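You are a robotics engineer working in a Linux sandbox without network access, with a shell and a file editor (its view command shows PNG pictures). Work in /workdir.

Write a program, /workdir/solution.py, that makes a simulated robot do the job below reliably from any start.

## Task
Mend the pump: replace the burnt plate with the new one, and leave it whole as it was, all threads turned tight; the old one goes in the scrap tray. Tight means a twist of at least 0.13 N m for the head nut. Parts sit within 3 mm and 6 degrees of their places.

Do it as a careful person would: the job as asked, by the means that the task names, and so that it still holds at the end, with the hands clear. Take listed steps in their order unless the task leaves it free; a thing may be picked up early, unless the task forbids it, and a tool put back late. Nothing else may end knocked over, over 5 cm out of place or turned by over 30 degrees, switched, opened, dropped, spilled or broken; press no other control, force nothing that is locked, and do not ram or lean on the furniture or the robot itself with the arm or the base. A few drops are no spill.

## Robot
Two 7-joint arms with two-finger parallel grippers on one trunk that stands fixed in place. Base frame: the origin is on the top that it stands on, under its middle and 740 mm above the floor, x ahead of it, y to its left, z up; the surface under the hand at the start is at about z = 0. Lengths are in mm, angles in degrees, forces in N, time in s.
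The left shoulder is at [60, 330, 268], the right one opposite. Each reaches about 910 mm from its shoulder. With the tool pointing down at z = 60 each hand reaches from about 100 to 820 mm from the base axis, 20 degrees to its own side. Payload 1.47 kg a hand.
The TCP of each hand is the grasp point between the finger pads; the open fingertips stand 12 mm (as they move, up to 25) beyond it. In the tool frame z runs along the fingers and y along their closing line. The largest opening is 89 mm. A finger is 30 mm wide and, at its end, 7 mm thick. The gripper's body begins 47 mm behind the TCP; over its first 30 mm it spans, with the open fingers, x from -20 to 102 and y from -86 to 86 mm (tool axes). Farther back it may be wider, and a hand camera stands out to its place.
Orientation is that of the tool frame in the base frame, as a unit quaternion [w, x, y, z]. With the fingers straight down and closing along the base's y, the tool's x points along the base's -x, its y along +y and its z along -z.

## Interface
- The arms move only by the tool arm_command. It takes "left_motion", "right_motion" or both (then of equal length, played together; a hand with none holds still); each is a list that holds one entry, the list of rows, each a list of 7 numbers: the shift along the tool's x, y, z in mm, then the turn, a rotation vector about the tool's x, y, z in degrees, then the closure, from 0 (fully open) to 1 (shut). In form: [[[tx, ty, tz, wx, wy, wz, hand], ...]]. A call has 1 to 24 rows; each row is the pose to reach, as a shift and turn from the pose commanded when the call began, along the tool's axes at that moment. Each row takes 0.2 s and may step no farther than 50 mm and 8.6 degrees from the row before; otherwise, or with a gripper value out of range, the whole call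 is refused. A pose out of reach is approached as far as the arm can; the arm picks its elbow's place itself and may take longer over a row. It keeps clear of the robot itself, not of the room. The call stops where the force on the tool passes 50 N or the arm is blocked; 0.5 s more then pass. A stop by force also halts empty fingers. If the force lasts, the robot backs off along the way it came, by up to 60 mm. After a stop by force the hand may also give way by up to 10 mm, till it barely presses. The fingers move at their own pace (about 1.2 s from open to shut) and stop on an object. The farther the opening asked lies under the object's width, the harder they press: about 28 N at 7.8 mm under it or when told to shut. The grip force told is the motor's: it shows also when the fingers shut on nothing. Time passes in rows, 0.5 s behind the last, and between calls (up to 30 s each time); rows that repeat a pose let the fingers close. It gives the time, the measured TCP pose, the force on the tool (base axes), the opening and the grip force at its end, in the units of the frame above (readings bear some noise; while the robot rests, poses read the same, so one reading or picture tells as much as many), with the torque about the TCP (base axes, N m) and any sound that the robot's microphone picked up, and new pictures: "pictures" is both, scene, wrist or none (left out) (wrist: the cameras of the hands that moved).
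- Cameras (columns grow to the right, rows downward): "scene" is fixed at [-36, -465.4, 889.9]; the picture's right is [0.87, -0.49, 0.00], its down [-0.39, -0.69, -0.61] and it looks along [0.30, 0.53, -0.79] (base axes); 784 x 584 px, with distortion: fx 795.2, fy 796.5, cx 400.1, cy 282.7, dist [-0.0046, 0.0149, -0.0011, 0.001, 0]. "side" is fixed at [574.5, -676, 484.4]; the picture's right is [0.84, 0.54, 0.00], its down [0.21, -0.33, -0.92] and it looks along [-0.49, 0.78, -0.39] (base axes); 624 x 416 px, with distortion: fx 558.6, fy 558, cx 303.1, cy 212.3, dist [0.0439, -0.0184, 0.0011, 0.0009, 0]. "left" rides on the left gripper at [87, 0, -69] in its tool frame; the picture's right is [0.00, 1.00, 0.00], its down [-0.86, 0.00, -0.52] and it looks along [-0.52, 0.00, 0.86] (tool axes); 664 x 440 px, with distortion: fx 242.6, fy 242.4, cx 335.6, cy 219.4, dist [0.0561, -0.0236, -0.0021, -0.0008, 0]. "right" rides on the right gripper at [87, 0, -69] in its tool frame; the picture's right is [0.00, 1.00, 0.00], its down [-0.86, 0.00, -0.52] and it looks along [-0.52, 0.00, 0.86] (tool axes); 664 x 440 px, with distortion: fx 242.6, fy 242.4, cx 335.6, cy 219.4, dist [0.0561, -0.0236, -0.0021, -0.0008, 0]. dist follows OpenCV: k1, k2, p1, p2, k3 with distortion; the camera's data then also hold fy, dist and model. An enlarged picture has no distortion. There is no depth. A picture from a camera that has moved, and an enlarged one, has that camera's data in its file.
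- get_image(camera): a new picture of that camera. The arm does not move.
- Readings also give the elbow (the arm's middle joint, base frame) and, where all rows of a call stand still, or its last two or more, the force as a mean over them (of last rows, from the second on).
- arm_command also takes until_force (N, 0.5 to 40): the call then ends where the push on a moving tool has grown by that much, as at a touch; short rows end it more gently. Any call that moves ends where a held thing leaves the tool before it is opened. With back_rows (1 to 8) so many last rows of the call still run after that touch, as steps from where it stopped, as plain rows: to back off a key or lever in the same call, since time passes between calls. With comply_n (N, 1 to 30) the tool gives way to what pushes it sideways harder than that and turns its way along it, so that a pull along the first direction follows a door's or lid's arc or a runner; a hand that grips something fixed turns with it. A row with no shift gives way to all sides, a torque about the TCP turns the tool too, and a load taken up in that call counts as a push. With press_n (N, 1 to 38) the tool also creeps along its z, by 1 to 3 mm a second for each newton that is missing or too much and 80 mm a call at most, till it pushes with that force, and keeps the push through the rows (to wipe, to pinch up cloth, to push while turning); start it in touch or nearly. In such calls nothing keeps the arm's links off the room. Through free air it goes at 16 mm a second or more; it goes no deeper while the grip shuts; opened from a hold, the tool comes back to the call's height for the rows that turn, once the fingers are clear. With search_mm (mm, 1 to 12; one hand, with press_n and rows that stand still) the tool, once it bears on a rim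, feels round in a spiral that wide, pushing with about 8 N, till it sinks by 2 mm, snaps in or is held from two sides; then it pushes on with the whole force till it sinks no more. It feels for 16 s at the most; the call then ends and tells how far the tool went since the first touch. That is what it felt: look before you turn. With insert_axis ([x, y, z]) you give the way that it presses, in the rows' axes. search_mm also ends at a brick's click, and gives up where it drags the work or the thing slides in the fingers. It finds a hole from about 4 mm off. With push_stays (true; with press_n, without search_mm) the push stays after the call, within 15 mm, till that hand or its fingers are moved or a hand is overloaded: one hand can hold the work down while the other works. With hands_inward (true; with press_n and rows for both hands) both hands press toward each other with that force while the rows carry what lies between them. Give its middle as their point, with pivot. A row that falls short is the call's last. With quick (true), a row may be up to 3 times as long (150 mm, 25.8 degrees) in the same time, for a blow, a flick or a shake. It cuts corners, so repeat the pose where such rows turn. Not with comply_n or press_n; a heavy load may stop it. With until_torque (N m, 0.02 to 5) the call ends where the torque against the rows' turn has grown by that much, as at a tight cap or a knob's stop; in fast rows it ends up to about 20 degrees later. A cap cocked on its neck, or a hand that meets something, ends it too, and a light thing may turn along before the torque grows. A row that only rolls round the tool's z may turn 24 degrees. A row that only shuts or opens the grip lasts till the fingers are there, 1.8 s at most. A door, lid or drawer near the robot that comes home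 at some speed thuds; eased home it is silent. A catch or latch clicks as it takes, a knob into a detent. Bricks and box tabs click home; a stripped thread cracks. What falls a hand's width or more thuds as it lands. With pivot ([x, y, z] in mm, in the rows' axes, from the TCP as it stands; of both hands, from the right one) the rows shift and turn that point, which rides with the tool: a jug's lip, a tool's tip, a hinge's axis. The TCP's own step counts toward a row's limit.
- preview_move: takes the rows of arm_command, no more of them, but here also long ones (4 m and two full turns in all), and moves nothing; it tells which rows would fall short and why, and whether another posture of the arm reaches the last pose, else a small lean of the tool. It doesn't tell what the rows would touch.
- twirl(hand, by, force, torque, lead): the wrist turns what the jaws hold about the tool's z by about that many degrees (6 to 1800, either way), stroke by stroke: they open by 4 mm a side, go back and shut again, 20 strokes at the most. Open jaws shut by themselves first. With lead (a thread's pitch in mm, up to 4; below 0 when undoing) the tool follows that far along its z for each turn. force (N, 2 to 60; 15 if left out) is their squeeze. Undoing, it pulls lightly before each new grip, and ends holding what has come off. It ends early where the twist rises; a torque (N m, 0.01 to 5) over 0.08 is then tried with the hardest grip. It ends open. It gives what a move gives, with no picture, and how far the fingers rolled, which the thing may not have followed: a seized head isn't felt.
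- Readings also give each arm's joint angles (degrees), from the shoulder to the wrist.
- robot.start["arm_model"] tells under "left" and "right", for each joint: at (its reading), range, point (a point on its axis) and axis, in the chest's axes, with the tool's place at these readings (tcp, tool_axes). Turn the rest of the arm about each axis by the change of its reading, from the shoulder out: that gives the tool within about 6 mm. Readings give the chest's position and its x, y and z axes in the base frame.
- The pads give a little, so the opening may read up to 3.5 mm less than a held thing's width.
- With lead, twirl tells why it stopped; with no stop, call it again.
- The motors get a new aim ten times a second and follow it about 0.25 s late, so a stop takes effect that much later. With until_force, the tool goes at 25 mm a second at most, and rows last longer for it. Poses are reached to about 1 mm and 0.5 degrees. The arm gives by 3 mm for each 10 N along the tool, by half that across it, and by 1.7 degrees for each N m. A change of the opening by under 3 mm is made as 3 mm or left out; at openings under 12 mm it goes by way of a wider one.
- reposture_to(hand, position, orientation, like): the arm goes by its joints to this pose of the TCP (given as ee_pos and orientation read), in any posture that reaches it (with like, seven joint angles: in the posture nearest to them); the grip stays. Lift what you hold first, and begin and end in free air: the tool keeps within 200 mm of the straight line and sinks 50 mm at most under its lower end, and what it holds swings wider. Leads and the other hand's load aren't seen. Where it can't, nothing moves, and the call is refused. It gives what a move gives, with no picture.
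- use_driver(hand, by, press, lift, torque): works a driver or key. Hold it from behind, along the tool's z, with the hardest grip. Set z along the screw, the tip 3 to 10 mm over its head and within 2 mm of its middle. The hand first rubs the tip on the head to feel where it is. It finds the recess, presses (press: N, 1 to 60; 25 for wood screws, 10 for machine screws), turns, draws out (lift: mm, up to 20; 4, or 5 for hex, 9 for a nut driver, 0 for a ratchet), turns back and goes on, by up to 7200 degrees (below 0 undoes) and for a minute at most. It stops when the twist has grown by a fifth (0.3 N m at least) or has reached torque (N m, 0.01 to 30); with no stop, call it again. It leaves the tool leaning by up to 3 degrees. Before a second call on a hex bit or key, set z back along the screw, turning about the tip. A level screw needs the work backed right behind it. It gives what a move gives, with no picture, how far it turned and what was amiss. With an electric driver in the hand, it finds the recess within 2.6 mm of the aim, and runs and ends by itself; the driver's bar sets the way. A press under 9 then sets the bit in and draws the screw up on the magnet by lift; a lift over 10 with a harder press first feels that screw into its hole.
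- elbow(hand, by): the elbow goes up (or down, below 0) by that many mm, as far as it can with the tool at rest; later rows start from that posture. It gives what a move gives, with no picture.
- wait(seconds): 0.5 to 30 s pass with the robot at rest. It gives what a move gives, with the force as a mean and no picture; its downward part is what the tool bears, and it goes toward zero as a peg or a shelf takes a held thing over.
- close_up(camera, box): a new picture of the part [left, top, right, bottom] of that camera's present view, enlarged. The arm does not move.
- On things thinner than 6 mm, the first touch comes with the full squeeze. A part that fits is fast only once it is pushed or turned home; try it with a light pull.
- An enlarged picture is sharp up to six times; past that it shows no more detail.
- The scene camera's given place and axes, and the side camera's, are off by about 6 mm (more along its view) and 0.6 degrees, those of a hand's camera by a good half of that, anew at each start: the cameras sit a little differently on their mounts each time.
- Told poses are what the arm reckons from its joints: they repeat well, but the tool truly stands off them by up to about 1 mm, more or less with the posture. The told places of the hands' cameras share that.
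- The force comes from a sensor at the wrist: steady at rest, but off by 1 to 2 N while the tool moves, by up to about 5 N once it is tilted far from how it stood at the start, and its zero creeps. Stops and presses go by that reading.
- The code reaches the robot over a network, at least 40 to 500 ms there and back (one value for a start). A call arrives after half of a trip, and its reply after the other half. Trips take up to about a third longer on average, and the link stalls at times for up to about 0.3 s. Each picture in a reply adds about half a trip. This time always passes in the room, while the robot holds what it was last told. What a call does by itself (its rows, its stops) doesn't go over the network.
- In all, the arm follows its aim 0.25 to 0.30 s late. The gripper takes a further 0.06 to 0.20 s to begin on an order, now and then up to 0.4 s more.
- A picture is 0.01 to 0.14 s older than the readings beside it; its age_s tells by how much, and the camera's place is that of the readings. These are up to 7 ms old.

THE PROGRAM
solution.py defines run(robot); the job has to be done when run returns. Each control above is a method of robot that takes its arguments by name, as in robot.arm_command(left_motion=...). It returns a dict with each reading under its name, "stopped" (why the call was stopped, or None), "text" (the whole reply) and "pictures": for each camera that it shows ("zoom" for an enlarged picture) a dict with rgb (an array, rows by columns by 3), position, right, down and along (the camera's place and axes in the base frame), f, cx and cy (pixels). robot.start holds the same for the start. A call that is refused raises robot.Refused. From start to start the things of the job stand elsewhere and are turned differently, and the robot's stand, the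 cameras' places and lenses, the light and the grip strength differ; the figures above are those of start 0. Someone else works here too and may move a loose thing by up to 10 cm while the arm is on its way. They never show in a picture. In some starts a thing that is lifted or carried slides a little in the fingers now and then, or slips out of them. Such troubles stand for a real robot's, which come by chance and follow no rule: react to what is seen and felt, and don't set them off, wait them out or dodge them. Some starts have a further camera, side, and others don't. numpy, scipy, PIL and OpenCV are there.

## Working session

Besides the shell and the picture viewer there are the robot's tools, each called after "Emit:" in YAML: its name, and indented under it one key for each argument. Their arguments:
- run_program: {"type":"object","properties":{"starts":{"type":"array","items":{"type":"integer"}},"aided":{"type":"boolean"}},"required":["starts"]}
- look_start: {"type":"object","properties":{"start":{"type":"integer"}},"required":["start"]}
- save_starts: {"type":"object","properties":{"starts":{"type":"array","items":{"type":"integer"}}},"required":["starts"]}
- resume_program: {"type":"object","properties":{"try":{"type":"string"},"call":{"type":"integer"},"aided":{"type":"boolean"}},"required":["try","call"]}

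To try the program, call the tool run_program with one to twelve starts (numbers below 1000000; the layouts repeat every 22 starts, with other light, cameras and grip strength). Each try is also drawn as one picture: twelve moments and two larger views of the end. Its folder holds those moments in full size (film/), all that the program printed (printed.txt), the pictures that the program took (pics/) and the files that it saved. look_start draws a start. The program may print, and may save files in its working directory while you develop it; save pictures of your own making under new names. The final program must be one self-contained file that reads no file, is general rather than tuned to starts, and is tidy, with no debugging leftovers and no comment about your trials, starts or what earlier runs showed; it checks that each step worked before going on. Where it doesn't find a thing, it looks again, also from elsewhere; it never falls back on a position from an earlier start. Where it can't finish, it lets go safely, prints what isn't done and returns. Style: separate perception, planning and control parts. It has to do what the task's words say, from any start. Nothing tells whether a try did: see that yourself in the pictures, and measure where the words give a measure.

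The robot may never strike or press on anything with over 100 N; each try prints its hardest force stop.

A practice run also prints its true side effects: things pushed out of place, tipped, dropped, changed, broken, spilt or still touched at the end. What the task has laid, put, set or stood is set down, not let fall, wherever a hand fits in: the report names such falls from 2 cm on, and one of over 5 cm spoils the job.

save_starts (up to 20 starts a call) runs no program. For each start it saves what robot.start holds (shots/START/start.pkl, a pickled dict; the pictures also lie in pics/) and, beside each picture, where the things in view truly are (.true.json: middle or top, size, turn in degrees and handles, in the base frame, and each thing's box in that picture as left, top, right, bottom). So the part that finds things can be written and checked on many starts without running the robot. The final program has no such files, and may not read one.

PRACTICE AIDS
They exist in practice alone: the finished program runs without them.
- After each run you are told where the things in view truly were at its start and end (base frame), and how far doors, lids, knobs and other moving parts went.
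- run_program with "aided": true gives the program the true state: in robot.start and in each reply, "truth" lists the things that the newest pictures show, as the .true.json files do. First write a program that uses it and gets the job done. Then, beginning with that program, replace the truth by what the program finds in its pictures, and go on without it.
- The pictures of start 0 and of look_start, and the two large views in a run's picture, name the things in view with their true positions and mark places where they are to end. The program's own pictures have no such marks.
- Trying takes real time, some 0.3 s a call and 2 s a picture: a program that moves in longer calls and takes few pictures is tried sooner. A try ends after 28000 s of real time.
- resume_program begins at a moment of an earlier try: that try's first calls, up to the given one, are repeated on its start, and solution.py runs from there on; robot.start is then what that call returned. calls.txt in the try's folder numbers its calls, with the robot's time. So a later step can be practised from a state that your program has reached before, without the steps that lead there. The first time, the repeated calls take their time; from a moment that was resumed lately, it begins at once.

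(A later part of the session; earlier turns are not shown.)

```bash
cd /workdir; cat src/4_control.py; sed -n 1,250p src/5_job.py
```

```text
# ======================================================================================================
# Control
# ======================================================================================================

MOST_ROWS = 24
SIDEWAYS_GIVE = 0.15  # of the arm, in mm for each N
SQUEEZE = 9.0         # how far under a part's width the jaws are told to close


class Setback(Exception):
    """A step did not work out; it may be tried again."""


class Hand:
    """One arm with its gripper and camera."""

    def __init__(self, robot, side):
        self.robot, self.side = robot, side
        self.readings = robot.start
        self.opening = FULL_OPENING       # as last asked
        self.load = None                  # the part between the jaws
        self.grip = None                  # the tool's pose in that part's frame
        self.stuck_at = None              # a pose that the arm has just failed to reach
        self.stride = 30.0                # in free air, in mm for each row
        self.mounting = np.zeros(6)
        self.calibrated = False
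        self.lens = View(robot.start['pictures'][side], self.pose, self.opening, self.mounting)

    def read(self, name):
        return self.readings[f'{self.side}_{name}']

    @property
    def pose(self):
        pose = frame(self.read('ee_pos'))
        pose[:3, :3] = Rotation.from_quat(np.roll(self.read('orientation'), -1)).as_matrix()
        return pose

    @property
    def twist(self):
        """Like twist_of, but counted the way round in which the wrist is wound."""
        wound = OUTWARD[self.side] * self.read('joint angles')[6]
        return wound + wrap(twist_of(self.side, self.pose) - wound)

    @property
    def load_pose(self):
        return self.pose @ np.linalg.inv(self.grip)

    @property
    def body(self):
        """Points that fill the hand and the underside of its load, in the tool frame."""
        if self.load is None:
            return gripper_points(self.opening)
        return np.vstack([gripper_points(self.load.shape.width),
                          transform(np.linalg.inv(self.grip), self.load.shape.underside)])

    def holds(self, shape):
        return -4.0 < self.read('width') - shape.width < 4.0

    def motion(self, steps):
        """The argument for steps; a step's seventh number, where it has one, is a new opening."""
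        rows = []
        for step in steps:
            self.opening = step[6] if len(step) > 6 else self.opening
            rows.append([float(value) for value in (*step[:6], 1.0 - self.opening / FULL_OPENING)])
        return {f'{self.side}_motion': [rows]}

    def play(self, steps, **options):
        """Runs steps from the present pose; returns whether they were stopped."""
        self.readings = self.robot.arm_command(**self.motion(steps), **options)
        return bool(self.readings['stopped'])

    def set_opening(self, opening):
        self.play([[0, 0, 0, 0, 0, 0, opening]])

    def follow(self, poses, stride=30.0, **options):
        """Moves through poses in rows of at most stride mm; returns whether it was stopped."""
        poses = list(poses)
        while poses:
            start = last = self.pose
            steps = []
            while poses and len(steps) < MOST_ROWS:
                step = step_between(last, poses[0])
                count = math.ceil(max(np.linalg.norm(step[:3]) / stride, np.linalg.norm(step[3:]) / 8.0))
                last = poses.pop(0) if count <= 1 else last @ step_pose(step / count)
                steps.append(step_between(start, last))
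            if self.play(steps, **options):
                return True
            miss = step_between(self.pose, last)
            if np.linalg.norm(miss[:3]) > 7.0 or np.linalg.norm(miss[3:]) > 4.0:
                self.stuck_at = last
                raise Setback('the arm fell short of a pose')
        return False

    def travel(self, route):
        """Follows a route through free air, and keeps the elbow up. After a bump it goes more slowly."""
        for first in range(0, len(route), 20):
            if self.follow(route[first:first + 20], self.stride):
                if self.load is None or self.holds(self.load.shape):
                    self.stuck_at, self.stride = route[-1], 10.0
                raise Setback('the arm was stopped on its way')
            self.raise_elbow()

    def raise_elbow(self):
        self.readings = self.robot.elbow(hand=self.side, by=300)

    def check_reach(self, poses):
        steps = [step_between(self.pose, pose) for pose in poses]
        for before, step in zip(steps, steps[1:]):
            other_way = step[3:] * (1.0 - 360.0 / max(np.linalg.norm(step[3:]), 1e-6))
            step[3:] = min((step[3:], other_way), key=lambda turn: math.dist(turn, before[3:]))
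        reply = self.robot.preview_move(**self.motion(steps))
        if 'fall short' in reply['text']:
            self.stuck_at = poses[-1]
            raise Setback('the arm cannot reach there')

    def line_up(self, goal):
        """Moves level to straight over a goal, provided that the arm can go on down to it."""
        above = raised(goal, self.pose[2, 3] - goal[2, 3])
        self.check_reach([above, goal])
        self.follow([above])

    def rise_to(self, pose):
        """Moves straight up to the height of a pose."""
        self.follow([raised(self.pose, pose[2, 3] - self.pose[2, 3])])

    def ease_to(self, goal, force=8.0):
        """Moves with care; returns whether it got there without a touch."""
        return not self.follow([goal], 10.0, until_force=force)

    def creep_to(self, goal, force=4.0):
        """Like ease_to, but so slowly that a touch is a gentle one."""
        return not self.follow([goal], 1.5, until_force=force)

    def turn(self, grip, angle, rate=24.0, lead=0.0, opening=None, **options):
        """Turns about the upright axis of the part that a grip is on, clockwise from above.

        It sinks by lead for each whole turn; an opening is set first. Returns whether the turn was stopped.
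        """
        rate = rate if np.allclose(grip[:3, 2], (0.0, 0.0, -1.0)) else min(rate, 8.0)
        angles = np.linspace(0.0, angle, max(1, math.ceil(abs(angle) / rate)) + 1)[1:]
        steps = [step_between(grip, frame((0.0, 0.0, -lead * turned / 360), -turned) @ grip) for turned in angles]
        goal = self.twist - angle
        stopped = self.play([[0, 0, 0, 0, 0, 0, opening]] * bool(opening) + steps, **options)
        if not stopped and abs(self.twist - goal) > 5.0:
            self.stuck_at = self.pose
        return stopped

    def is_held_down(self, slack_force):
        """Pulls lightly on what the jaws hold. If it resists, the pull is taken off; if not, it stays lifted."""
        start = self.pose
        side_load = np.subtract(self.read('force'), slack_force) @ start[:3, :2]
        self.play([[*(SIDEWAYS_GIVE * side_load), -1.5, 0, 0, 0]] * 2)
        resists = self.read('force')[2] < slack_force[2] - 1.5 or not self.creep_to(raised(start, 7.0))
        if resists:
            self.play([[0, 0, 1.5, 0, 0, 0]])
        return resists

    def view(self, picture):
        load = self.load and transform(self.load_pose, self.load.shape.outline)
        return View(picture, self.pose, self.read('width'), self.mounting, load)

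    def look(self):
        return self.view(self.robot.get_image(camera=self.side)['pictures'][self.side])

    def close_up(self, points):
        """An enlarged view of the place where the points are."""
        box = self.lens.box_round(transform(self.lens.tool @ np.linalg.inv(self.pose), points))
        return self.view(self.robot.close_up(camera=self.side, box=box)['pictures']['zoom'])


# ======================================================================================================
# The job
# ======================================================================================================

TRIES = 20
NUT_RISE = 9.5                # from a nut's seat to where its thread catches
SNUG, TIGHT, FULL_TORQUE = 0.1, 0.16, 0.2     # N m
ASIDE, TO_TRAY, TO_SEAT = 'aside', 'to the scrap tray', 'to its seat'


def surroundings(shape, pose, margin):
    """The corners of a box round the edges by which a thing is known."""
    (x, y), z = np.abs(shape.edges[:, :2]).max(0) + margin, shape.edges[:, 2]
    return transform(pose, lattice((-x, x), (-y, y), (z.min(), z.max()), 1000.0))


class Job:
    def __init__(self, robot):
        self.hands = {side: Hand(robot, side) for side in BASES}
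        self.planner = Planner()
        self.views = {side: [] for side in BASES}
        self.stage = 'finding the things'

    # --- The steps in their order ---------------------------------------------------------------------

    def mend(self):
        self.insist(self.survey)
        self.insist(self.measure_pump)
        self.stage = 'getting the new plate within reach'
        self.insist(self.lies_well, self.new_plate, self.planner.seat_site(self.new_plate))
        for part in [*self.nuts, self.shroud, self.head]:
            self.bring(part, ASIDE)
        self.bring(self.burnt_plate, TO_TRAY)
        for part in [self.new_plate, self.head, self.shroud, *self.nuts]:
            self.bring(part, TO_SEAT)
        self.stage = 'looking the work over'
        self.insist(self.inspect)

    def insist(self, step, *arguments):
        """Repeats a step till it says that it is done."""
        for _ in range(TRIES):
            try:
                self.free_hands()
                if step(*arguments):
                    return
            except Setback as setback:
                print(f'While {self.stage}: {setback}.')
        raise Setback('it did not work after several tries')

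    def free_hands(self):
        """Clears up after a setback: notes a lost load, lets go of what is not carried, and eases a stuck arm."""
        for hand in self.hands.values():
            if hand.load and not hand.holds(hand.load.shape):
                hand.load.pose = laid_flat(hand.load_pose)
                hand.load.lost, hand.load = True, None
            elif not hand.load and hand.read('width') > hand.opening + 5.0:
                hand.set_opening(min(hand.read('width') + 11.0, FULL_OPENING))
            if hand.stuck_at is not None:
                self.planner.failures[hand.side].append(hand.stuck_at)
                hand.stuck_at = None
                self.go(hand, easy_pose(hand.side, hand.pose))

    def leave(self):
        """Sets down what is still held, and takes the hands out of the way."""
        self.stage = 'taking the hands clear'
        for hand in self.hands.values():
            if hand.load:
                self.bring(hand.load, ASIDE)
        self.insist(self.rest_both)

    # --- Moving about ---------------------------------------------------------------------------------

    def go(self, hand, goal):
        space = self.planner.space(hand.side, hand.load)
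        hand.travel(space.route(hand.pose, hand.twist, goal, hand.body))

    def go_over(self, hand, part, shape, pose, grip):
        """Takes the hand to its place over a grip, provided that the arm can go on down to that grip."""
        space = self.planner.space(hand.side, part)
        route = space.route(hand.pose, hand.twist, space.hover(shape, pose, grip), hand.body)
        hand.check_reach(route[::-4][::-1] + [pose @ grip])
        hand.travel(route)

    def rest(self, hand):
        if distance(hand.pose, rest_pose(hand.side)) > 20.0:
            self.go(hand, rest_pose(hand.side))

    def rest_both(self):
        for hand in self.hands.values():
            self.rest(hand)
        return True

    def call_up(self, side=None):
        """The hand of a side, or the main one, with the other hand out of its way."""
        side = side or self.planner.main_side
        self.rest(self.hands[other_side(side)])
        return self.hands[side]

    def fail_at(self, hand, tool, reason):
        self.planner.failures[hand.side].append(tool)
        raise Setback(reason)

    # --- Looking --------------------------------------------------------------------------------------

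    def survey(self):
        """Looks over the top with each hand, from other places each time, and finds pump, plate and tray."""
        x, heading = [(350.0, 0.0), (280.0, 30.0), (420.0, -30.0)][len(self.views['right']) // 3 % 3]
        for hand in self.hands.values():
            for y in (100.0, 330.0, 560.0):
                self.go(hand, tool_pose((x, OUTWARD[hand.side] * y, 400.0), OUTWARD[hand.side] * heading))
                self.views[hand.side].append(hand.look())
            self.rest(hand)
        things = []
        for name, shape in (('pump', PUMP), ('new plate', NEW_PLATE), ('scrap tray', TRAY)):
            pose, score = search(sum(self.views.values(), []), shape, frame((250.0, 0.0, 0.0)), (280, 800),
                                 range(0, 180, 6), 3.0)
            if score < LIKENESS:
                raise Setback(f'the {name} is not to be seen')
            things.append(Thing(name, shape, pose))
        self.pump, self.new_plate, self.tray = self.planner.things = things
        self.pump.fitted, self.planner.pump = True, self.pump
        self.planner.choose_main_side()
        return True

    def look_down_on_pump(self, hand, twist, height):
        """Takes the hand over the pump and returns a close view of its top."""
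        self.go(hand, twisted(hand.side, (*self.pump.pose[:2, 3], height), twist) @ frame((-15.0, 0.0, 0.0)))
        return hand.close_up(surroundings(PUMP, self.pump.pose, 22.0))

    def measure_pump(self):
        """Sees the pump from three sides, which sets the camera right, too, and maps the room round it."""
        hand = self.call_up()
        self.map_clutter()
        views, sightings = [], []
        for twist in (-100.0, 0.0, 100.0):
            views.append(self.look_down_on_pump(hand, twist, 235.0))
            sightings.append(find_resting(views[-1], PUMP, self.pump.pose, 21.0))
            self.views[hand.side].append(hand.look())
            if sightings[-1] is None:
                self.survey()
                raise Setback('the pump is not where it seemed to be')
        self.pump.pose, hand.calibrated = calibrate(views, sightings), True
        self.map_clutter()

        def fitted(name, shape, position):
            seat = self.pump.pose @ frame(position)
            return Thing(name, shape, seat, seat, True)

        self.nuts = [fitted(f'{rank} nut', NUT, (*stud, NUT_SEAT))
                     for rank, stud in zip(('first', 'second', 'third', 'fourth'), STUDS)]
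        self.shroud = fitted('shroud', SHROUD, (0.0, 0.0, SHROUD_SEAT))
        self.head = fitted('cylinder head', HEAD, (0.0, 0.0, HEAD_SEAT))
        self.burnt_plate = fitted('burnt plate', BURNT_PLATE, (0.0, 0.0, PLATE_SEAT))
        self.new_plate.seat = self.burnt_plate.seat
        self.planner.things += [*self.nuts, self.shroud, self.head, self.burnt_plate]
        return True

    def map_clutter(self):
        self.planner.clutter = clutter_heights(self.views.values(), self.planner.things)

    def sight(self, hand, shape, expected):
        """The pose of a thing that should rest near the expected one, as seen from here; or None."""
        view = hand.close_up(surroundings(shape, expected, 22.0))
        if shape in TUMBLED_NUTS:
            score, seen_shape, pose = match_nut(view, expected)
            return pose if score > NUT_LIKENESS and seen_shape is shape else None
        if leans(expected):
            return find_leaning(view, shape, expected)
        pose = find_resting(view, shape, expected, 0.0 if hand.calibrated else 21.0)
        if pose is not None and not hand.calibrated:
            calibrate_depth(view, pose, expected[2, 3])
            pose, hand.calibrated = find_resting(view, shape, expected, 0.0), True
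        return None if pose is None else settle(view, shape, pose, expected[2, 3])

    def find_again(self, hand, thing):
        """Looks for a thing that is not where it was: on the studs, if it was near them, and then all round."""
        print(f'Looking for the {thing.name}.')
        thing.fitted, thing.lost = False, True
        if hand.load is None:
            hand.opening = FULL_OPENING
        if thing.seat is not None and thing.shape not in TUMBLED_NUTS and distance(thing.pose, thing.seat) < 60.0:
            self.seek_on_studs(hand, thing)
        for place, lookout in lookouts(hand.side, thing.pose, hand.load is not None):
            if thing.lost:
                self.go(hand, lookout)
                view = hand.close_up(place + lattice((-170, 170), (-170, 170), (0, 0), 170.0))
                if thing.shape in NUT_SHAPES:
                    self.seek_nut(hand, thing, view)
                else:
                    self.seek_large(hand, thing, view, place)
        if thing.lost:
            raise Setback(f'the {thing.name} is not to be found')

    def seek_on_studs(self, hand, part):
        """Looks whether a lost part is on its seat, or anywhere from there up to the tops of the studs."""
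        shape, room = part.shape, STUD_TOP - part.seat[2, 3]
        seat = part.seat @ frame(yaw=180 * round((yaw_of(part.pose) - yaw_of(part.seat)) / 180))
        self.go(hand, twisted(hand.side, (*seat[:2, 3], 220.0), 0.0))
        view = hand.close_up(surroundings(shape, raised(seat, room / 2), 30.0))
        pose = find_resting(view, shape, raised(seat, room / 2), room / 2 + 2.0, LIKENESS * (shape is not NUT))
        if pose is None:
            return
        on_axis = min((settle(view, shape, pose, height) for height in np.arange(seat[2, 3], STUD_TOP, 0.5)),
                      key=lambda guess: distance(guess, seat))
        if shape is NUT and distance(on_axis, seat) < 2.5:
            part.pose, part.fitted, part.lost = on_axis, True, False
        elif shape is not NUT and pose[2, 3] > seat[2, 3] - 3.0:
            part.fitted, part.lost = pose[2, 3] < seat[2, 3] + 3.0, False
            part.pose = seat if part.fitted else upright(pose)

    def seek_nut(self, hand, nut, view):
        """Looks closely at the specks of brass in a view till one proves to be a nut, and sees how that lies."""
        known = [transform(other.pose, (0.0, 0.0, 8.0)) for other in self.nuts if other is not nut]
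        leads = [self.planner.resting_places(nut, view, pixel) for pixel in brass_specks(view, known)]
        for places in [places for places in leads if places][:4]:
            close_view = hand.close_up(surroundings(NUT, places[0], 22.0))
            score, shape, pose = max((match_nut(close_view, place) for place in places),
                                     key=lambda match: match[0] + 0.04 * (match[2][2, 3] > 1.0))
            if score > NUT_LIKENESS:
                nut.shape, nut.pose, nut.lost = shape, pose, False
                return

    def seek_large(self, hand, thing, view, place):
        shape = thing.shape
        rough, score = search([view], shape, frame(place, yaw_of(thing.pose)), (170, 170), turns(shape, 90, 5), 2.0)
        if score > LIKENESS:
            pose = find_leaning(hand.close_up(surroundings(shape, rough, 30.0)), shape, rough)
            if pose is None:
                pose = self.sight(hand, shape, raised(rough, self.planner.level_under(thing, rough)))
            if pose is not None:
                thing.pose, thing.lost = pose, False

    def confirm(self, hand, thing):
        """Looks at a thing and brings its pose up to date; tells whether it was where it was thought."""
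        pose = self.sight(hand, thing.shape, thing.pose)
        if pose is None:
            self.find_again(hand, thing)
            return False
        in_place, thing.pose, thing.lost = distance(pose, thing.pose) < 6.0, pose, False
        return in_place

    def check_grip(self, hand):
        """Sees how the load sits in the jaws now; tells whether that could be made out."""
        shape = hand.load.shape
        if not hand.holds(shape):
            raise Setback(f'the {hand.load.name} has slipped out')
        if shape in TUMBLED_NUTS:
            return True
```

```bash
cd /workdir; sed -n 250,560p src/5_job.py
```

```text
            return True
        view = hand.close_up(surroundings(shape, hand.load_pose, 10.0))
        view.covered = None
        pose = find_held(view, shape, hand.load_pose)
        if pose is not None:
            hand.grip = np.linalg.solve(pose, hand.pose)
        return pose is not None

    def inspect(self):
        hand = self.call_up()
        if find_resting(self.look_down_on_pump(hand, 0.0, 235.0), PUMP, self.pump.pose, 0.0) is None:
            raise Setback('the pump does not look whole')
        return True

    # --- Carrying parts -------------------------------------------------------------------------------

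    def bring(self, part, aim):
        self.stage = f'bringing the {part.name} {aim}'
        self.insist(self.carry, part, aim)

    def site(self, part, aim):
        if part.shape in TUMBLED_NUTS:
            return self.planner.tipping_site(part)
        if aim == ASIDE:
            return None
        return self.planner.seat_site(part) if aim == TO_SEAT else self.planner.tray_site(part, self.tray)

    def carry(self, part, aim):
        """Takes a part one stretch of its way; tells whether that was the last one."""
        hand = next((hand for hand in self.hands.values() if hand.load), None)
        if part.lost:
            self.find_again(self.call_up(), part)
        if hand is None and aim == ASIDE and part.pose[2, 3] < 1.0 and part.shape not in TUMBLED_NUTS:
            return True
        if hand is None:
            hand = self.unscrew(part) if part.fitted and part.shape is NUT else self.take(part, self.site(part, aim))
        return hand is not None and self.put(hand, part, aim)

    def lies_well(self, part, goal):
        """Tells whether a part is best gripped where it lies. If it is not, drags it to a better place."""
        cost = self.planner.grasp(part, goal)[0]
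        if cost > DRAG_COST:
            drag_cost, drag = self.planner.drag(part, goal)
            if drag_cost < cost:
                self.drag(part, *drag)
                return False
        return True

    def take(self, part, goal):
        """Takes a part up and returns the hand; returns None if it had to be sought or dragged first."""
        if not part.fitted and not self.lies_well(part, goal):
            return None
        choice = self.planner.grasp(part, goal)[1]
        if choice is None:
            raise Setback('no hand can get at it')
        hand, grip = self.call_up(choice[0]), choice[1]
        if not self.line_up(hand, part, part.shape, grip):
            return None
        above, tool = hand.pose, part.pose @ grip
        if not hand.ease_to(tool):
            hand.follow([above])
            self.fail_at(hand, tool, 'the hand met something on its way down')
        hand.set_opening(part.shape.width - SQUEEZE)
        if not hand.holds(part.shape):
            hand.set_opening(part.shape.opening)
            hand.follow([above])
            self.fail_at(hand, tool, 'the jaws did not close on it')
        if part.shape is NUT:
            turn = frame(yaw=yaw_of(grip))
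            part.pose, grip = part.pose @ turn, np.linalg.solve(turn, grip)
        self.lift(hand, part, grip)
        return hand

    def line_up(self, hand, part, shape, grip):
        """Brings the hand straight over a grip, unless a look from there shows that the part has been moved."""
        hand.opening = shape.opening
        self.go_over(hand, part, shape, part.pose, grip)
        if not self.confirm(hand, part):
            return False
        hand.line_up(part.pose @ grip)
        return True

    def lift(self, hand, part, grip):
        start = hand.pose
        height = self.planner.space(hand.side, part).hover(part.shape, part.pose, grip)[2, 3]
        above = raised(start, height - start[2, 3])
        if not hand.ease_to(above, 18.0) and hand.holds(part.shape):
            hand.creep_to(start)
            hand.set_opening(part.shape.opening)
            hand.follow([above])
            self.fail_at(hand, start, 'it did not come up freely')
        hand.load, hand.grip, part.fitted = part, grip, False
        hand.raise_elbow()

    def drag(self, part, press, path):
        """Slides a part over the top with the fingertips pressed on it, and sees where it has got to."""
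        hand = self.call_up()
        if not self.line_up(hand, part, for_pressing(part.shape), press):
            return
        above, tool = hand.pose, part.pose @ press
        if hand.ease_to(raised(tool, 5.0)):
            hand.creep_to(raised(tool, -4.0))
        if hand.pose[2, 3] > tool[2, 3] + 18.0:
            hand.follow([above])
            self.fail_at(hand, tool, 'the hand met something on its way down')
        start = hand.pose
        hand.follow([frame(pose[:3, 3] - path[0][:3, 3]) @ start for pose in path],
                    press_n=5.0 if part.shape in NUT_SHAPES else 10.0)
        part.pose = frame((*(hand.pose - start)[:2, 3], 0.0)) @ path[0]
        hand.play([step_between(hand.pose, raised(hand.pose, 20.0))])
        hand.rise_to(above)
        self.confirm(hand, part)

    def put(self, hand, part, aim):
        """Brings a held part to its aim, or else sets it down for a better grip; tells which it was."""
        seen, goal = self.check_grip(hand), self.site(part, aim)
        pose = self.planner.placing(hand.side, part, hand.grip, goal) if seen and goal else None
        if pose is None:
            pose = self.planner.parking(hand.side, part, hand.grip, goal)
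            if pose is None:
                raise Setback('there is no room to set it down')
            self.set_down(hand, part, pose, 0.0 if seen else 20.0)
            return False
        if part.shape in TUMBLED_NUTS:
            self.tip_over(hand, part, pose)
            return False
        if aim == TO_TRAY:
            return self.put_in_tray(hand, part, pose)
        return self.screw_on(hand, part) if part.shape is NUT else self.fit(hand, part, pose)

    def hold_over(self, hand, part, pose):
        """Carries the load to straight over a pose and sees that it has not slid much on the way."""
        planned = pose @ hand.grip
        self.go_over(hand, part, part.shape, pose, hand.grip)
        self.check_grip(hand)
        tool = pose @ hand.grip
        if np.abs(step_between(planned, tool)).max() > 5.0:
            raise Setback('it has slid in the fingers')
        hand.line_up(tool)
        return hand.pose

    def lower_and_release(self, hand, part, pose, above, sag=0.0):
        """Lowers the load till it rests at the pose's height, and lets go. It may hang lower than known by sag."""
        tool = pose @ hand.grip
        sag = max(sag, -transform(tool, hand.body)[:, 2].min())
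        if (not hand.ease_to(raised(tool, sag + 7.0)) or hand.creep_to(raised(tool, -7.0))
                or hand.pose[2, 3] > tool[2, 3] + sag + 4.0 or not hand.holds(part.shape)):
            hand.rise_to(above)
            self.fail_at(hand, tool, 'it did not come to rest at the right height')
        self.release(hand, pose)
        hand.follow([above])

    def release(self, hand, pose):
        hand.load.pose = pose
        hand.set_opening(hand.load.shape.opening)
        hand.load = None

    def set_down(self, hand, part, pose, sag):
        self.lower_and_release(hand, part, pose, self.hold_over(hand, part, pose), sag)
        self.confirm(hand, part)

    def tip_over(self, hand, nut, pose):
        self.lower_and_release(hand, nut, pose, self.hold_over(hand, nut, pose))
        nut.pose = frame((*pose[:2, 3], 0.0))
        self.find_again(hand, nut)

    def put_in_tray(self, hand, part, pose):
        above = self.hold_over(hand, part, pose)
        if not self.confirm(hand, self.tray):
            return False
        self.lower_and_release(hand, part, pose, above)
        return self.confirm(hand, part)

    def fit(self, hand, part, pose):
        """Threads a flat part onto the four studs and lowers it to its seat."""
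        above = self.hold_over(hand, part, pose)
        entry = STUD_TOP - pose[2, 3]
        for shift in FEELING_STEPS:
            shifted = frame((*shift, 0.0)) @ pose
            tool = shifted @ hand.grip
            if hand.ease_to(raised(tool, entry + 4.0)) and hand.creep_to(raised(tool, entry - 7.0)):
                break
            hand.follow([raised(hand.pose, 4.0)])
        else:
            hand.follow([above])
            self.fail_at(hand, tool, 'it did not go onto the studs')
        self.lower_and_release(hand, part, shifted, above)
        part.pose, part.fitted = pose, True
        return self.confirm(hand, part)

    # --- Nuts -----------------------------------------------------------------------------------------

    def regrip(self, hand, nut, twist):
        """Lets go of a nut on its stud, turns back to a twist and grips it again."""
        if hand.stuck_at is None:
            hand.turn(self.planner.nut_grip(nut), hand.twist - twist, opening=NUT.opening)
        if hand.stuck_at is not None:
            raise Setback('the arm cannot turn so far')
        step = step_between(hand.pose, self.planner.on_nut(nut, twist))
        hand.play([step, [*step, NUT.width - SQUEEZE]])
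        self.check_nut(hand, nut)

    def check_nut(self, hand, nut):
        if not hand.holds(NUT):
            hand.set_opening(NUT.opening)
            nut.fitted, nut.lost = False, True
            raise Setback('the jaws did not close on it')

    def unscrew(self, nut):
        """Undoes a nut stroke by stroke, lifts it off and returns the hand."""
        hand, grip = self.call_up(), self.planner.nut_grip(nut)
        low, high = self.planner.sweep(nut)
        hand.opening = NUT.opening
        self.go(hand, raised(self.planner.on_nut(nut, (low + high) / 2), 55.0))
        if not self.confirm(hand, nut):
            return None
        hand.turn(grip, hand.twist - low)
        tool = self.planner.on_nut(nut, low)
        hand.follow([raised(tool, 25.0)])
        if not hand.ease_to(tool):
            self.fail_at(hand, tool, 'the hand met something on its way down')
        slack_force, thread_end = hand.read('force'), NUT_SEAT + NUT_RISE
        for _ in range(math.ceil(10 * 360 / (high - low))):
            # A nut that has dropped onto its stud does not turn back until it has been turned on a little.
            run_up = 40.0 * (nut.pose[2, 3] > thread_end - 1.5)
            self.regrip(hand, nut, low + run_up)
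            if run_up:
                hand.turn(grip, run_up, 8.0)
            hand.turn(grip, low - high, lead=THREAD_PITCH)
            rise = THREAD_PITCH * (hand.twist - low - run_up) / 360
            nut.pose = raised(nut.pose, min(rise, thread_end - nut.pose[2, 3]))
            if nut.pose[2, 3] > NUT_SEAT + 6.0 and not hand.is_held_down(slack_force):
                nut.pose = frame(nut.pose[:3, 3], yaw_of(hand.pose))
                self.lift(hand, nut, grip)
                return hand
        raise Setback('it does not come off')

    def screw_on(self, hand, nut):
        """Starts a held nut on its stud, runs it down and tightens it."""
        low, high = self.planner.sweep(nut)
        start = raised(nut.seat, NUT_RISE)
        heading = azimuth(hand.side, start[:3, 3]) + high
        pose = frame(start[:3, 3], heading - yaw_of(hand.grip))
        for shift in FEELING_STEPS:
            above = self.hold_over(hand, nut, pose)
            tool = frame((*shift, 0.0)) @ pose @ hand.grip
            hand.ease_to(raised(tool, 6.0))
            slack_force = hand.read('force')
            hand.creep_to(raised(tool, -4.0))
            hand.turn(hand.grip, min(high - low, 120), 8.0, THREAD_PITCH, until_torque=SNUG)
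            if hand.is_held_down(slack_force):
                break
            hand.rise_to(above)
        else:
            self.fail_at(hand, tool, 'its thread did not catch')
        self.release(hand, frame(start[:3, 3], yaw_of(hand.pose)))
        nut.pose, nut.fitted = raised(nut.pose, -THREAD_PITCH * (high - hand.twist) / 360), True
        self.run_down(hand, nut, low, high)
        hand.set_opening(NUT.opening)
        hand.follow([raised(hand.pose, 45.0)])
        hand.raise_elbow()
        return True

    def run_down(self, hand, nut, low, high):
        """With open jaws round a nut on its stud: turns it on, stroke by stroke, till it is tight on its seat."""
        grip, slack_torque = self.planner.nut_grip(nut), hand.read('torque')[2]
        stops = 0
        for _ in range(math.ceil(10 * 360 / (high - low))):
            flats = yaw_of(nut.pose) - azimuth(hand.side, nut.pose[:3, 3])
            self.regrip(hand, nut, high + 10 - (high + 10 - flats) % 60)
            stopped = False
            while not stopped and hand.stuck_at is None and hand.twist > low + 6:
                before, near_seat = hand.twist, nut.pose[2, 3] < NUT_SEAT + 2.5
                stopped = hand.turn(grip, min(before - low, 120 if near_seat else 240), 5.0 if near_seat else 24.0,
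                                    THREAD_PITCH, until_torque=SNUG)
                height = max(NUT_SEAT, nut.pose[2, 3] - THREAD_PITCH * (before - hand.twist) / 360)
                nut.pose = frame((*nut.pose[:2, 3], height), yaw_of(hand.pose))
            if stopped and near_seat and self.tighten(hand, nut, slack_torque):
                return
            stops += stopped
            if stops == 4:
                break
        raise Setback('it does not get tight on its seat')

    def tighten(self, hand, nut, slack_torque):
        """Turns a snug nut on in small steps, reading the torque at rest; tells whether it is tight."""
        grip = self.planner.nut_grip(nut)
        readings, torque = [0.0, 0.0], 0.0
        while torque < FULL_TORQUE and len(readings) < 14:
            hand.play([step_between(grip, frame(yaw=-1.5) @ grip)] * 3)
            readings.append(hand.read('torque')[2] - slack_torque)
            torque = max(torque, np.mean(readings[-3:]))
        if torque >= TIGHT:
            print(f'The {nut.name} is tight at {torque:.2f} N m.')
        elif hand.read('width') < NUT.width + 0.8:
            nut.pose = frame(nut.pose[:3, 3], yaw_of(hand.pose))
        return torque >= TIGHT


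def run(robot):
    job = Job(robot)
    try:
        job.mend()
        print('The pump is mended, and the burnt plate is in the scrap tray.')
    except (Setback, robot.Refused) as trouble:
        print(f'Not done. Gave up while {job.stage}: {trouble}.')
    try:
        job.leave()
    except (Setback, robot.Refused) as trouble:
        print(f'The hands could not be taken clear: {trouble}.')
```

```bash
cd /workdir; cat dev/t24.py; cat dev/log.py; cat dev/e25.py; ls runs | tail -25; ls runs/028_start33 runs/028_start57 | head -80
```

```text
import sol, pickle, glob, time, sys, re
from sol import *
np.set_printoptions(precision=1, suppress=True, linewidth=200)
def load(f):
    d, name, exp, a = pickle.load(open(f, 'rb')); v = View.__new__(View); v.__dict__.update(d); v.rgb = np.float32(v.rgb); return v, getattr(sol, name), exp, name
Q = []; r0 = sol.refine
def r(*a):
    x = r0(*a); Q.append(round(x[1], 2)); return x
sol.refine = r
tilt = lambda p: np.degrees(np.arccos(min(1, p[2, 2])))
if __name__ == '__main__':
  for f in sorted(glob.glob(sys.argv[1]), key=lambda f: int(re.search(r'/v(\d+)', f).group(1)))[:int(sys.argv[2])]:
    v, shape, exp, name = load(f); Q.clear(); t = time.time()
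    if name in ('NUT', 'PUMP', 'TRAY') and 'rest' in f: continue
    if 'held' in f:
        p = find_held(v, shape, exp); print(f[12:], name, None if p is None else step_between(exp, p), Q, round(time.time() - t, 1)); continue
    p = find_leaning(v, shape, exp)
    print(f[12:], name, None if p is None else (transform(p, (0, 0, 5)), round(yaw_of(p), 1), round(tilt(p), 1), p[:2, 2] * 57), Q[1::2], round(time.time() - t, 1))


# ---- dev logging
import copy, sys, time, pickle, traceback
np.set_printoptions(precision=2, suppress=True, linewidth=250)
_LOG = None; _N = [0]; _TRUTH = [None]
def L(*a):
    print(*a, file=_LOG, flush=True)
def tilt_of(pose): return math.degrees(math.acos(np.clip(pose[2, 2], -1.0, 1.0)))
def _pz(p): return None if p is None else np.r_[p[:3, 3], yaw_of(p), tilt_of(p)]
class _Proxy:
    def __init__(s, r):
        s._r = r; s.start = dict(r.start); s.Refused = r.Refused
        if not all(k in (r.start.get('pictures') or {}) for k in BASES):
            s.start['pictures'] = {k: r.get_image(camera=k)['pictures'][k] for k in BASES}
    def __getattr__(s, name):
        f = getattr(s._r, name)
        def call(**k):
            _N[0] += 1
            try: r = f(**k)
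            except s.Refused as e: L(_N[0], name, 'REFUSED', e, str(k)[:600]); raise
            if r.get('truth'): _TRUTH[0] = r['truth']
            side = k.get('hand') or k.get('camera') or ('left' if 'left_motion' in k else 'right')
            extra = [l[:200] for l in r['text'].split('\n') if not l.startswith(('t:', 'left_', 'right_', 'chest', 'truth', 'stops so far')) and 'joints allow' not in l]
            if name == 'preview_move': L(_N[0], 'preview', r['text'][:200].replace('\n', ' ')); return r
            if name in ('get_image', 'close_up'): return r
            g = lambda n: r[side + '_' + n]
            R = Rotation.from_quat(np.roll(g('orientation'), -1)).as_matrix()
            rows = k.get(side + '_motion', [[]])[0]
            if name == 'elbow': extra = []
            L(_N[0], name[:3], side[0], f't{r["t"]:.0f}', len(rows), np.round(rows[-1], 1) if rows else '', {a: b for a, b in k.items() if 'motion' not in a and a not in ('hand', 'by')} or '',
              'p', g('ee_pos'), f'hd {math.degrees(math.atan2(R[1,0],R[0,0])):.1f}', 'F', g('force'), 'T', g('torque'), 'w', g('width'), 'J', str([round(a) for a in g('joint angles')]).replace(' ',''), 'ez', round(g('elbow')[2]), extra or '')
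            return r
        return call
_refine0 = refine; _Q = []
def refine(*a, **k):
    r = _refine0(*a, **k); _Q.append(round(r[1], 2)); return r
def _name(shape): return 'LYING_NUT' if shape is LYING_NUT else 'UPTURNED_NUT' if shape is UPTURNED_NUT else next((n for n in ('NUT', 'SHROUD', 'HEAD', 'NEW_PLATE', 'BURNT_PLATE', 'TRAY', 'PUMP') if globals()[n].edges is shape.edges), '?')
_TN = dict(NUT='head nut', LYING_NUT='head nut', UPTURNED_NUT='head nut', SHROUD='red air shroud', HEAD='finned cylinder head', NEW_PLATE='new plate', BURNT_PLATE='burnt plate', TRAY='scrap', PUMP='red air shroud')
def _tr(shape, p):
    c = [t for t in (_TRUTH[0] or []) if t['name'] == _TN[_name(shape)]]
    if not c: return ''
    t = min(c, key=lambda t: np.linalg.norm(np.array(t.get('centre', t.get('top')))[:2] - p[:2, 3]))
    return f"TRUE {t.get('centre', t.get('top'))} {t.get('yaw')} {t.get('tilt')}"
def _wrapfind(f, tag):
    def g(view, shape, expected, *a):
        _Q.clear(); p = f(view, shape, expected, *a)
        L('  #', _N[0], tag, _name(shape), 'exp', _pz(expected), 'diff', None if p is None else step_between(expected, p), _Q, _tr(shape, expected))
        if p is None or max(_Q) < 0.65 or (tag == 'held' and np.abs(step_between(expected, p)).max() > 3):
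            v = copy.copy(view); v.rgb = view.rgb.astype(np.uint8)
            pickle.dump((dict(v.__dict__), _name(shape), expected, a), open(f'v{_N[0]}_{tag}.pkl', 'wb')); cv2.imwrite(f'v{_N[0]}_{tag}.png', v.rgb[..., ::-1])
        return p
    return g
find_resting = _wrapfind(find_resting, 'rest'); find_held = _wrapfind(find_held, 'held')
_match0 = match_nut
def match_nut(view, expected):
    r = _match0(view, expected)
    L('  #', _N[0], 'match exp', _pz(expected), round(float(r[0]), 2), _name(r[1]), _pz(r[2]), _tr(NUT, r[2]))
    v = copy.copy(view); v.rgb = view.rgb.astype(np.uint8); pickle.dump((dict(v.__dict__), expected), open(f'v{_N[0]}_match.pkl', 'wb')); cv2.imwrite(f'v{_N[0]}_match.png', v.rgb[..., ::-1])
    return r
_search0 = search
def search(views, shape, around, reach, *a):
    r = _search0(views, shape, around, reach, *a)
    if reach[0] > 100: L('  # search', _name(shape), _pz(r[0]), round(r[1], 2))
    return r
def _wrapm(cls, name, show=lambda r: ''):
    f = getattr(cls, name)
    def g(self, *a, **k):
        L('>>', name, *[getattr(x, 'name', x) for x in a if isinstance(x, (Thing, str))])
        try: r = f(self, *a, **k)
        except Setback as e: L('!! SETBACK in', name, e); raise
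        if show(r): L('<<', name, show(r))
        return r
    setattr(cls, name, g)
for _m in ('carry', 'drag', 'find_again', 'unscrew', 'screw_on', 'fit', 'set_down', 'put_in_tray', 'tip_over', 'seek_on_studs', 'tighten', 'inspect', 'measure_pump', 'leave'): _wrapm(Job, _m)
_wrapm(Planner, 'grasp', lambda r: f'{r[0]:.1f} {r[1] and (r[1][0], _pz(r[1][1]))}'); _wrapm(Planner, 'drag', lambda r: f'{r[0]:.1f}')
_run0 = run
def run(robot):
    global _LOG
    _LOG = open('log.txt', 'w'); t0 = time.time()
    try: _run0(_Proxy(robot))
    except Exception: L(traceback.format_exc()); print(traceback.format_exc()[-600:])
    L('real', time.time() - t0)


def run(robot):
    global _LOG
    _LOG = open('log.txt', 'w')
    r = _Proxy(robot); job = Job(r); P = job.planner; rng = np.random.default_rng(int(abs(robot.start['left_ee_pos'][0]) * 10) + SEED)
    job.insist(job.survey); job.insist(job.measure_pump); plate = job.new_plate
    def true(name='new plate'):
        t = [x for x in (robot.get_image(camera='scene').get('truth') or []) + (robot.get_image(camera=P.main_side).get('truth') or []) if x['name'] == name]
        return t and ([round(a) for a in t[0]['centre']], round(t[0]['yaw']), t[0]['tilt'])
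    job.bring(job.nuts[0], ASIDE)
    for k, (target, off) in enumerate([(job.nuts[0], (15, 45)), (job.tray, (75, 100)), (job.pump, (45, 110)), (job.pump, (0, 60))]):
        try:
            h = None
            while h is None: job.free_hands(); h = job.take(plate, None)
            space = P.space(h.side, plate); best = []
            for _ in range(60):
                a = rng.uniform(0, 2 * np.pi); d = rng.uniform(*off)
                pose = frame(target.pose[:3, 3] * [1, 1, 0] + [d * np.cos(a), d * np.sin(a), 165.0 if target is job.pump else 120.0], rng.uniform(0, 360))
                best.append((space.cost(NEW_PLATE, pose, h.grip), pose))
            c, pose = next((b for b in best if b[0] < 4), cheapest(best))
            if pose is None: print('skip', k); job.bring(plate, ASIDE); continue
            job.go(h, pose @ h.grip); h.set_opening(70.0); h.set_opening(43.0); r.wait(seconds=1.0)
            before = true(); n0 = _N[0]; L('DROPPED', before); print('dropped', k, before)
            job.bring(plate, ASIDE); print('  ->', true(), _N[0] - n0, 'calls')
        except Setback as e: print('FAILED', k, e, true()); break
        except Exception: print(traceback.format_exc()[-700:]); break
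    try: job.leave()
    except Setback as e: print(e)
SEED = 0; TRIES = 5
025_start30
025_start33
025_start36
025_start40
026_start28
027_start44
027_start45
027_start48
027_start50
027_start51
027_start54
027_start57
027_start60
027_start62
027_start63
027_start64
027_start65
028_start23
028_start24
028_start29
028_start30
028_start33
028_start36
028_start57
028_start64
runs/028_start33:
calls.txt
film
film.png
log.txt
pics
printed.txt
solution.py
v195_rest.pkl
v195_rest.png
v200_rest.pkl
v200_rest.png
v207_rest.pkl
v207_rest.png
v212_rest.pkl
v212_rest.png
v220_rest.pkl
v220_rest.png
v225_rest.pkl
v225_rest.png
v240_rest.pkl
v240_rest.png
v245_rest.pkl
v245_rest.png
v252_rest.pkl
v252_rest.png
v257_rest.pkl
v257_rest.png
v265_rest.pkl
v265_rest.png
v270_rest.pkl
v270_rest.png
v285_rest.pkl
v285_rest.png
v290_rest.pkl
v290_rest.png
v297_rest.pkl
v297_rest.png
v302_rest.pkl
v302_rest.png
v310_rest.pkl
v310_rest.png
v315_rest.pkl
v315_rest.png
v346_rest.pkl
v346_rest.png
v351_rest.pkl
v351_rest.png
v358_rest.pkl
v358_rest.png
v363_rest.pkl
v363_rest.png
v371_rest.pkl
v371_rest.png
v376_rest.pkl
v376_rest.png

runs/028_start57:
calls.txt
film
film.png
log.txt
pics
printed.txt
solution.py
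v172_rest.pkl
v172_rest.png
v177_rest.pkl
v177_rest.png
v184_rest.pkl
v184_rest.png
v189_rest.pkl
v189_rest.png
v202_rest.pkl
v202_rest.png
v207_rest.pkl
v207_rest.png
v214_rest.pkl
v214_rest.png
v219_rest.pkl
```

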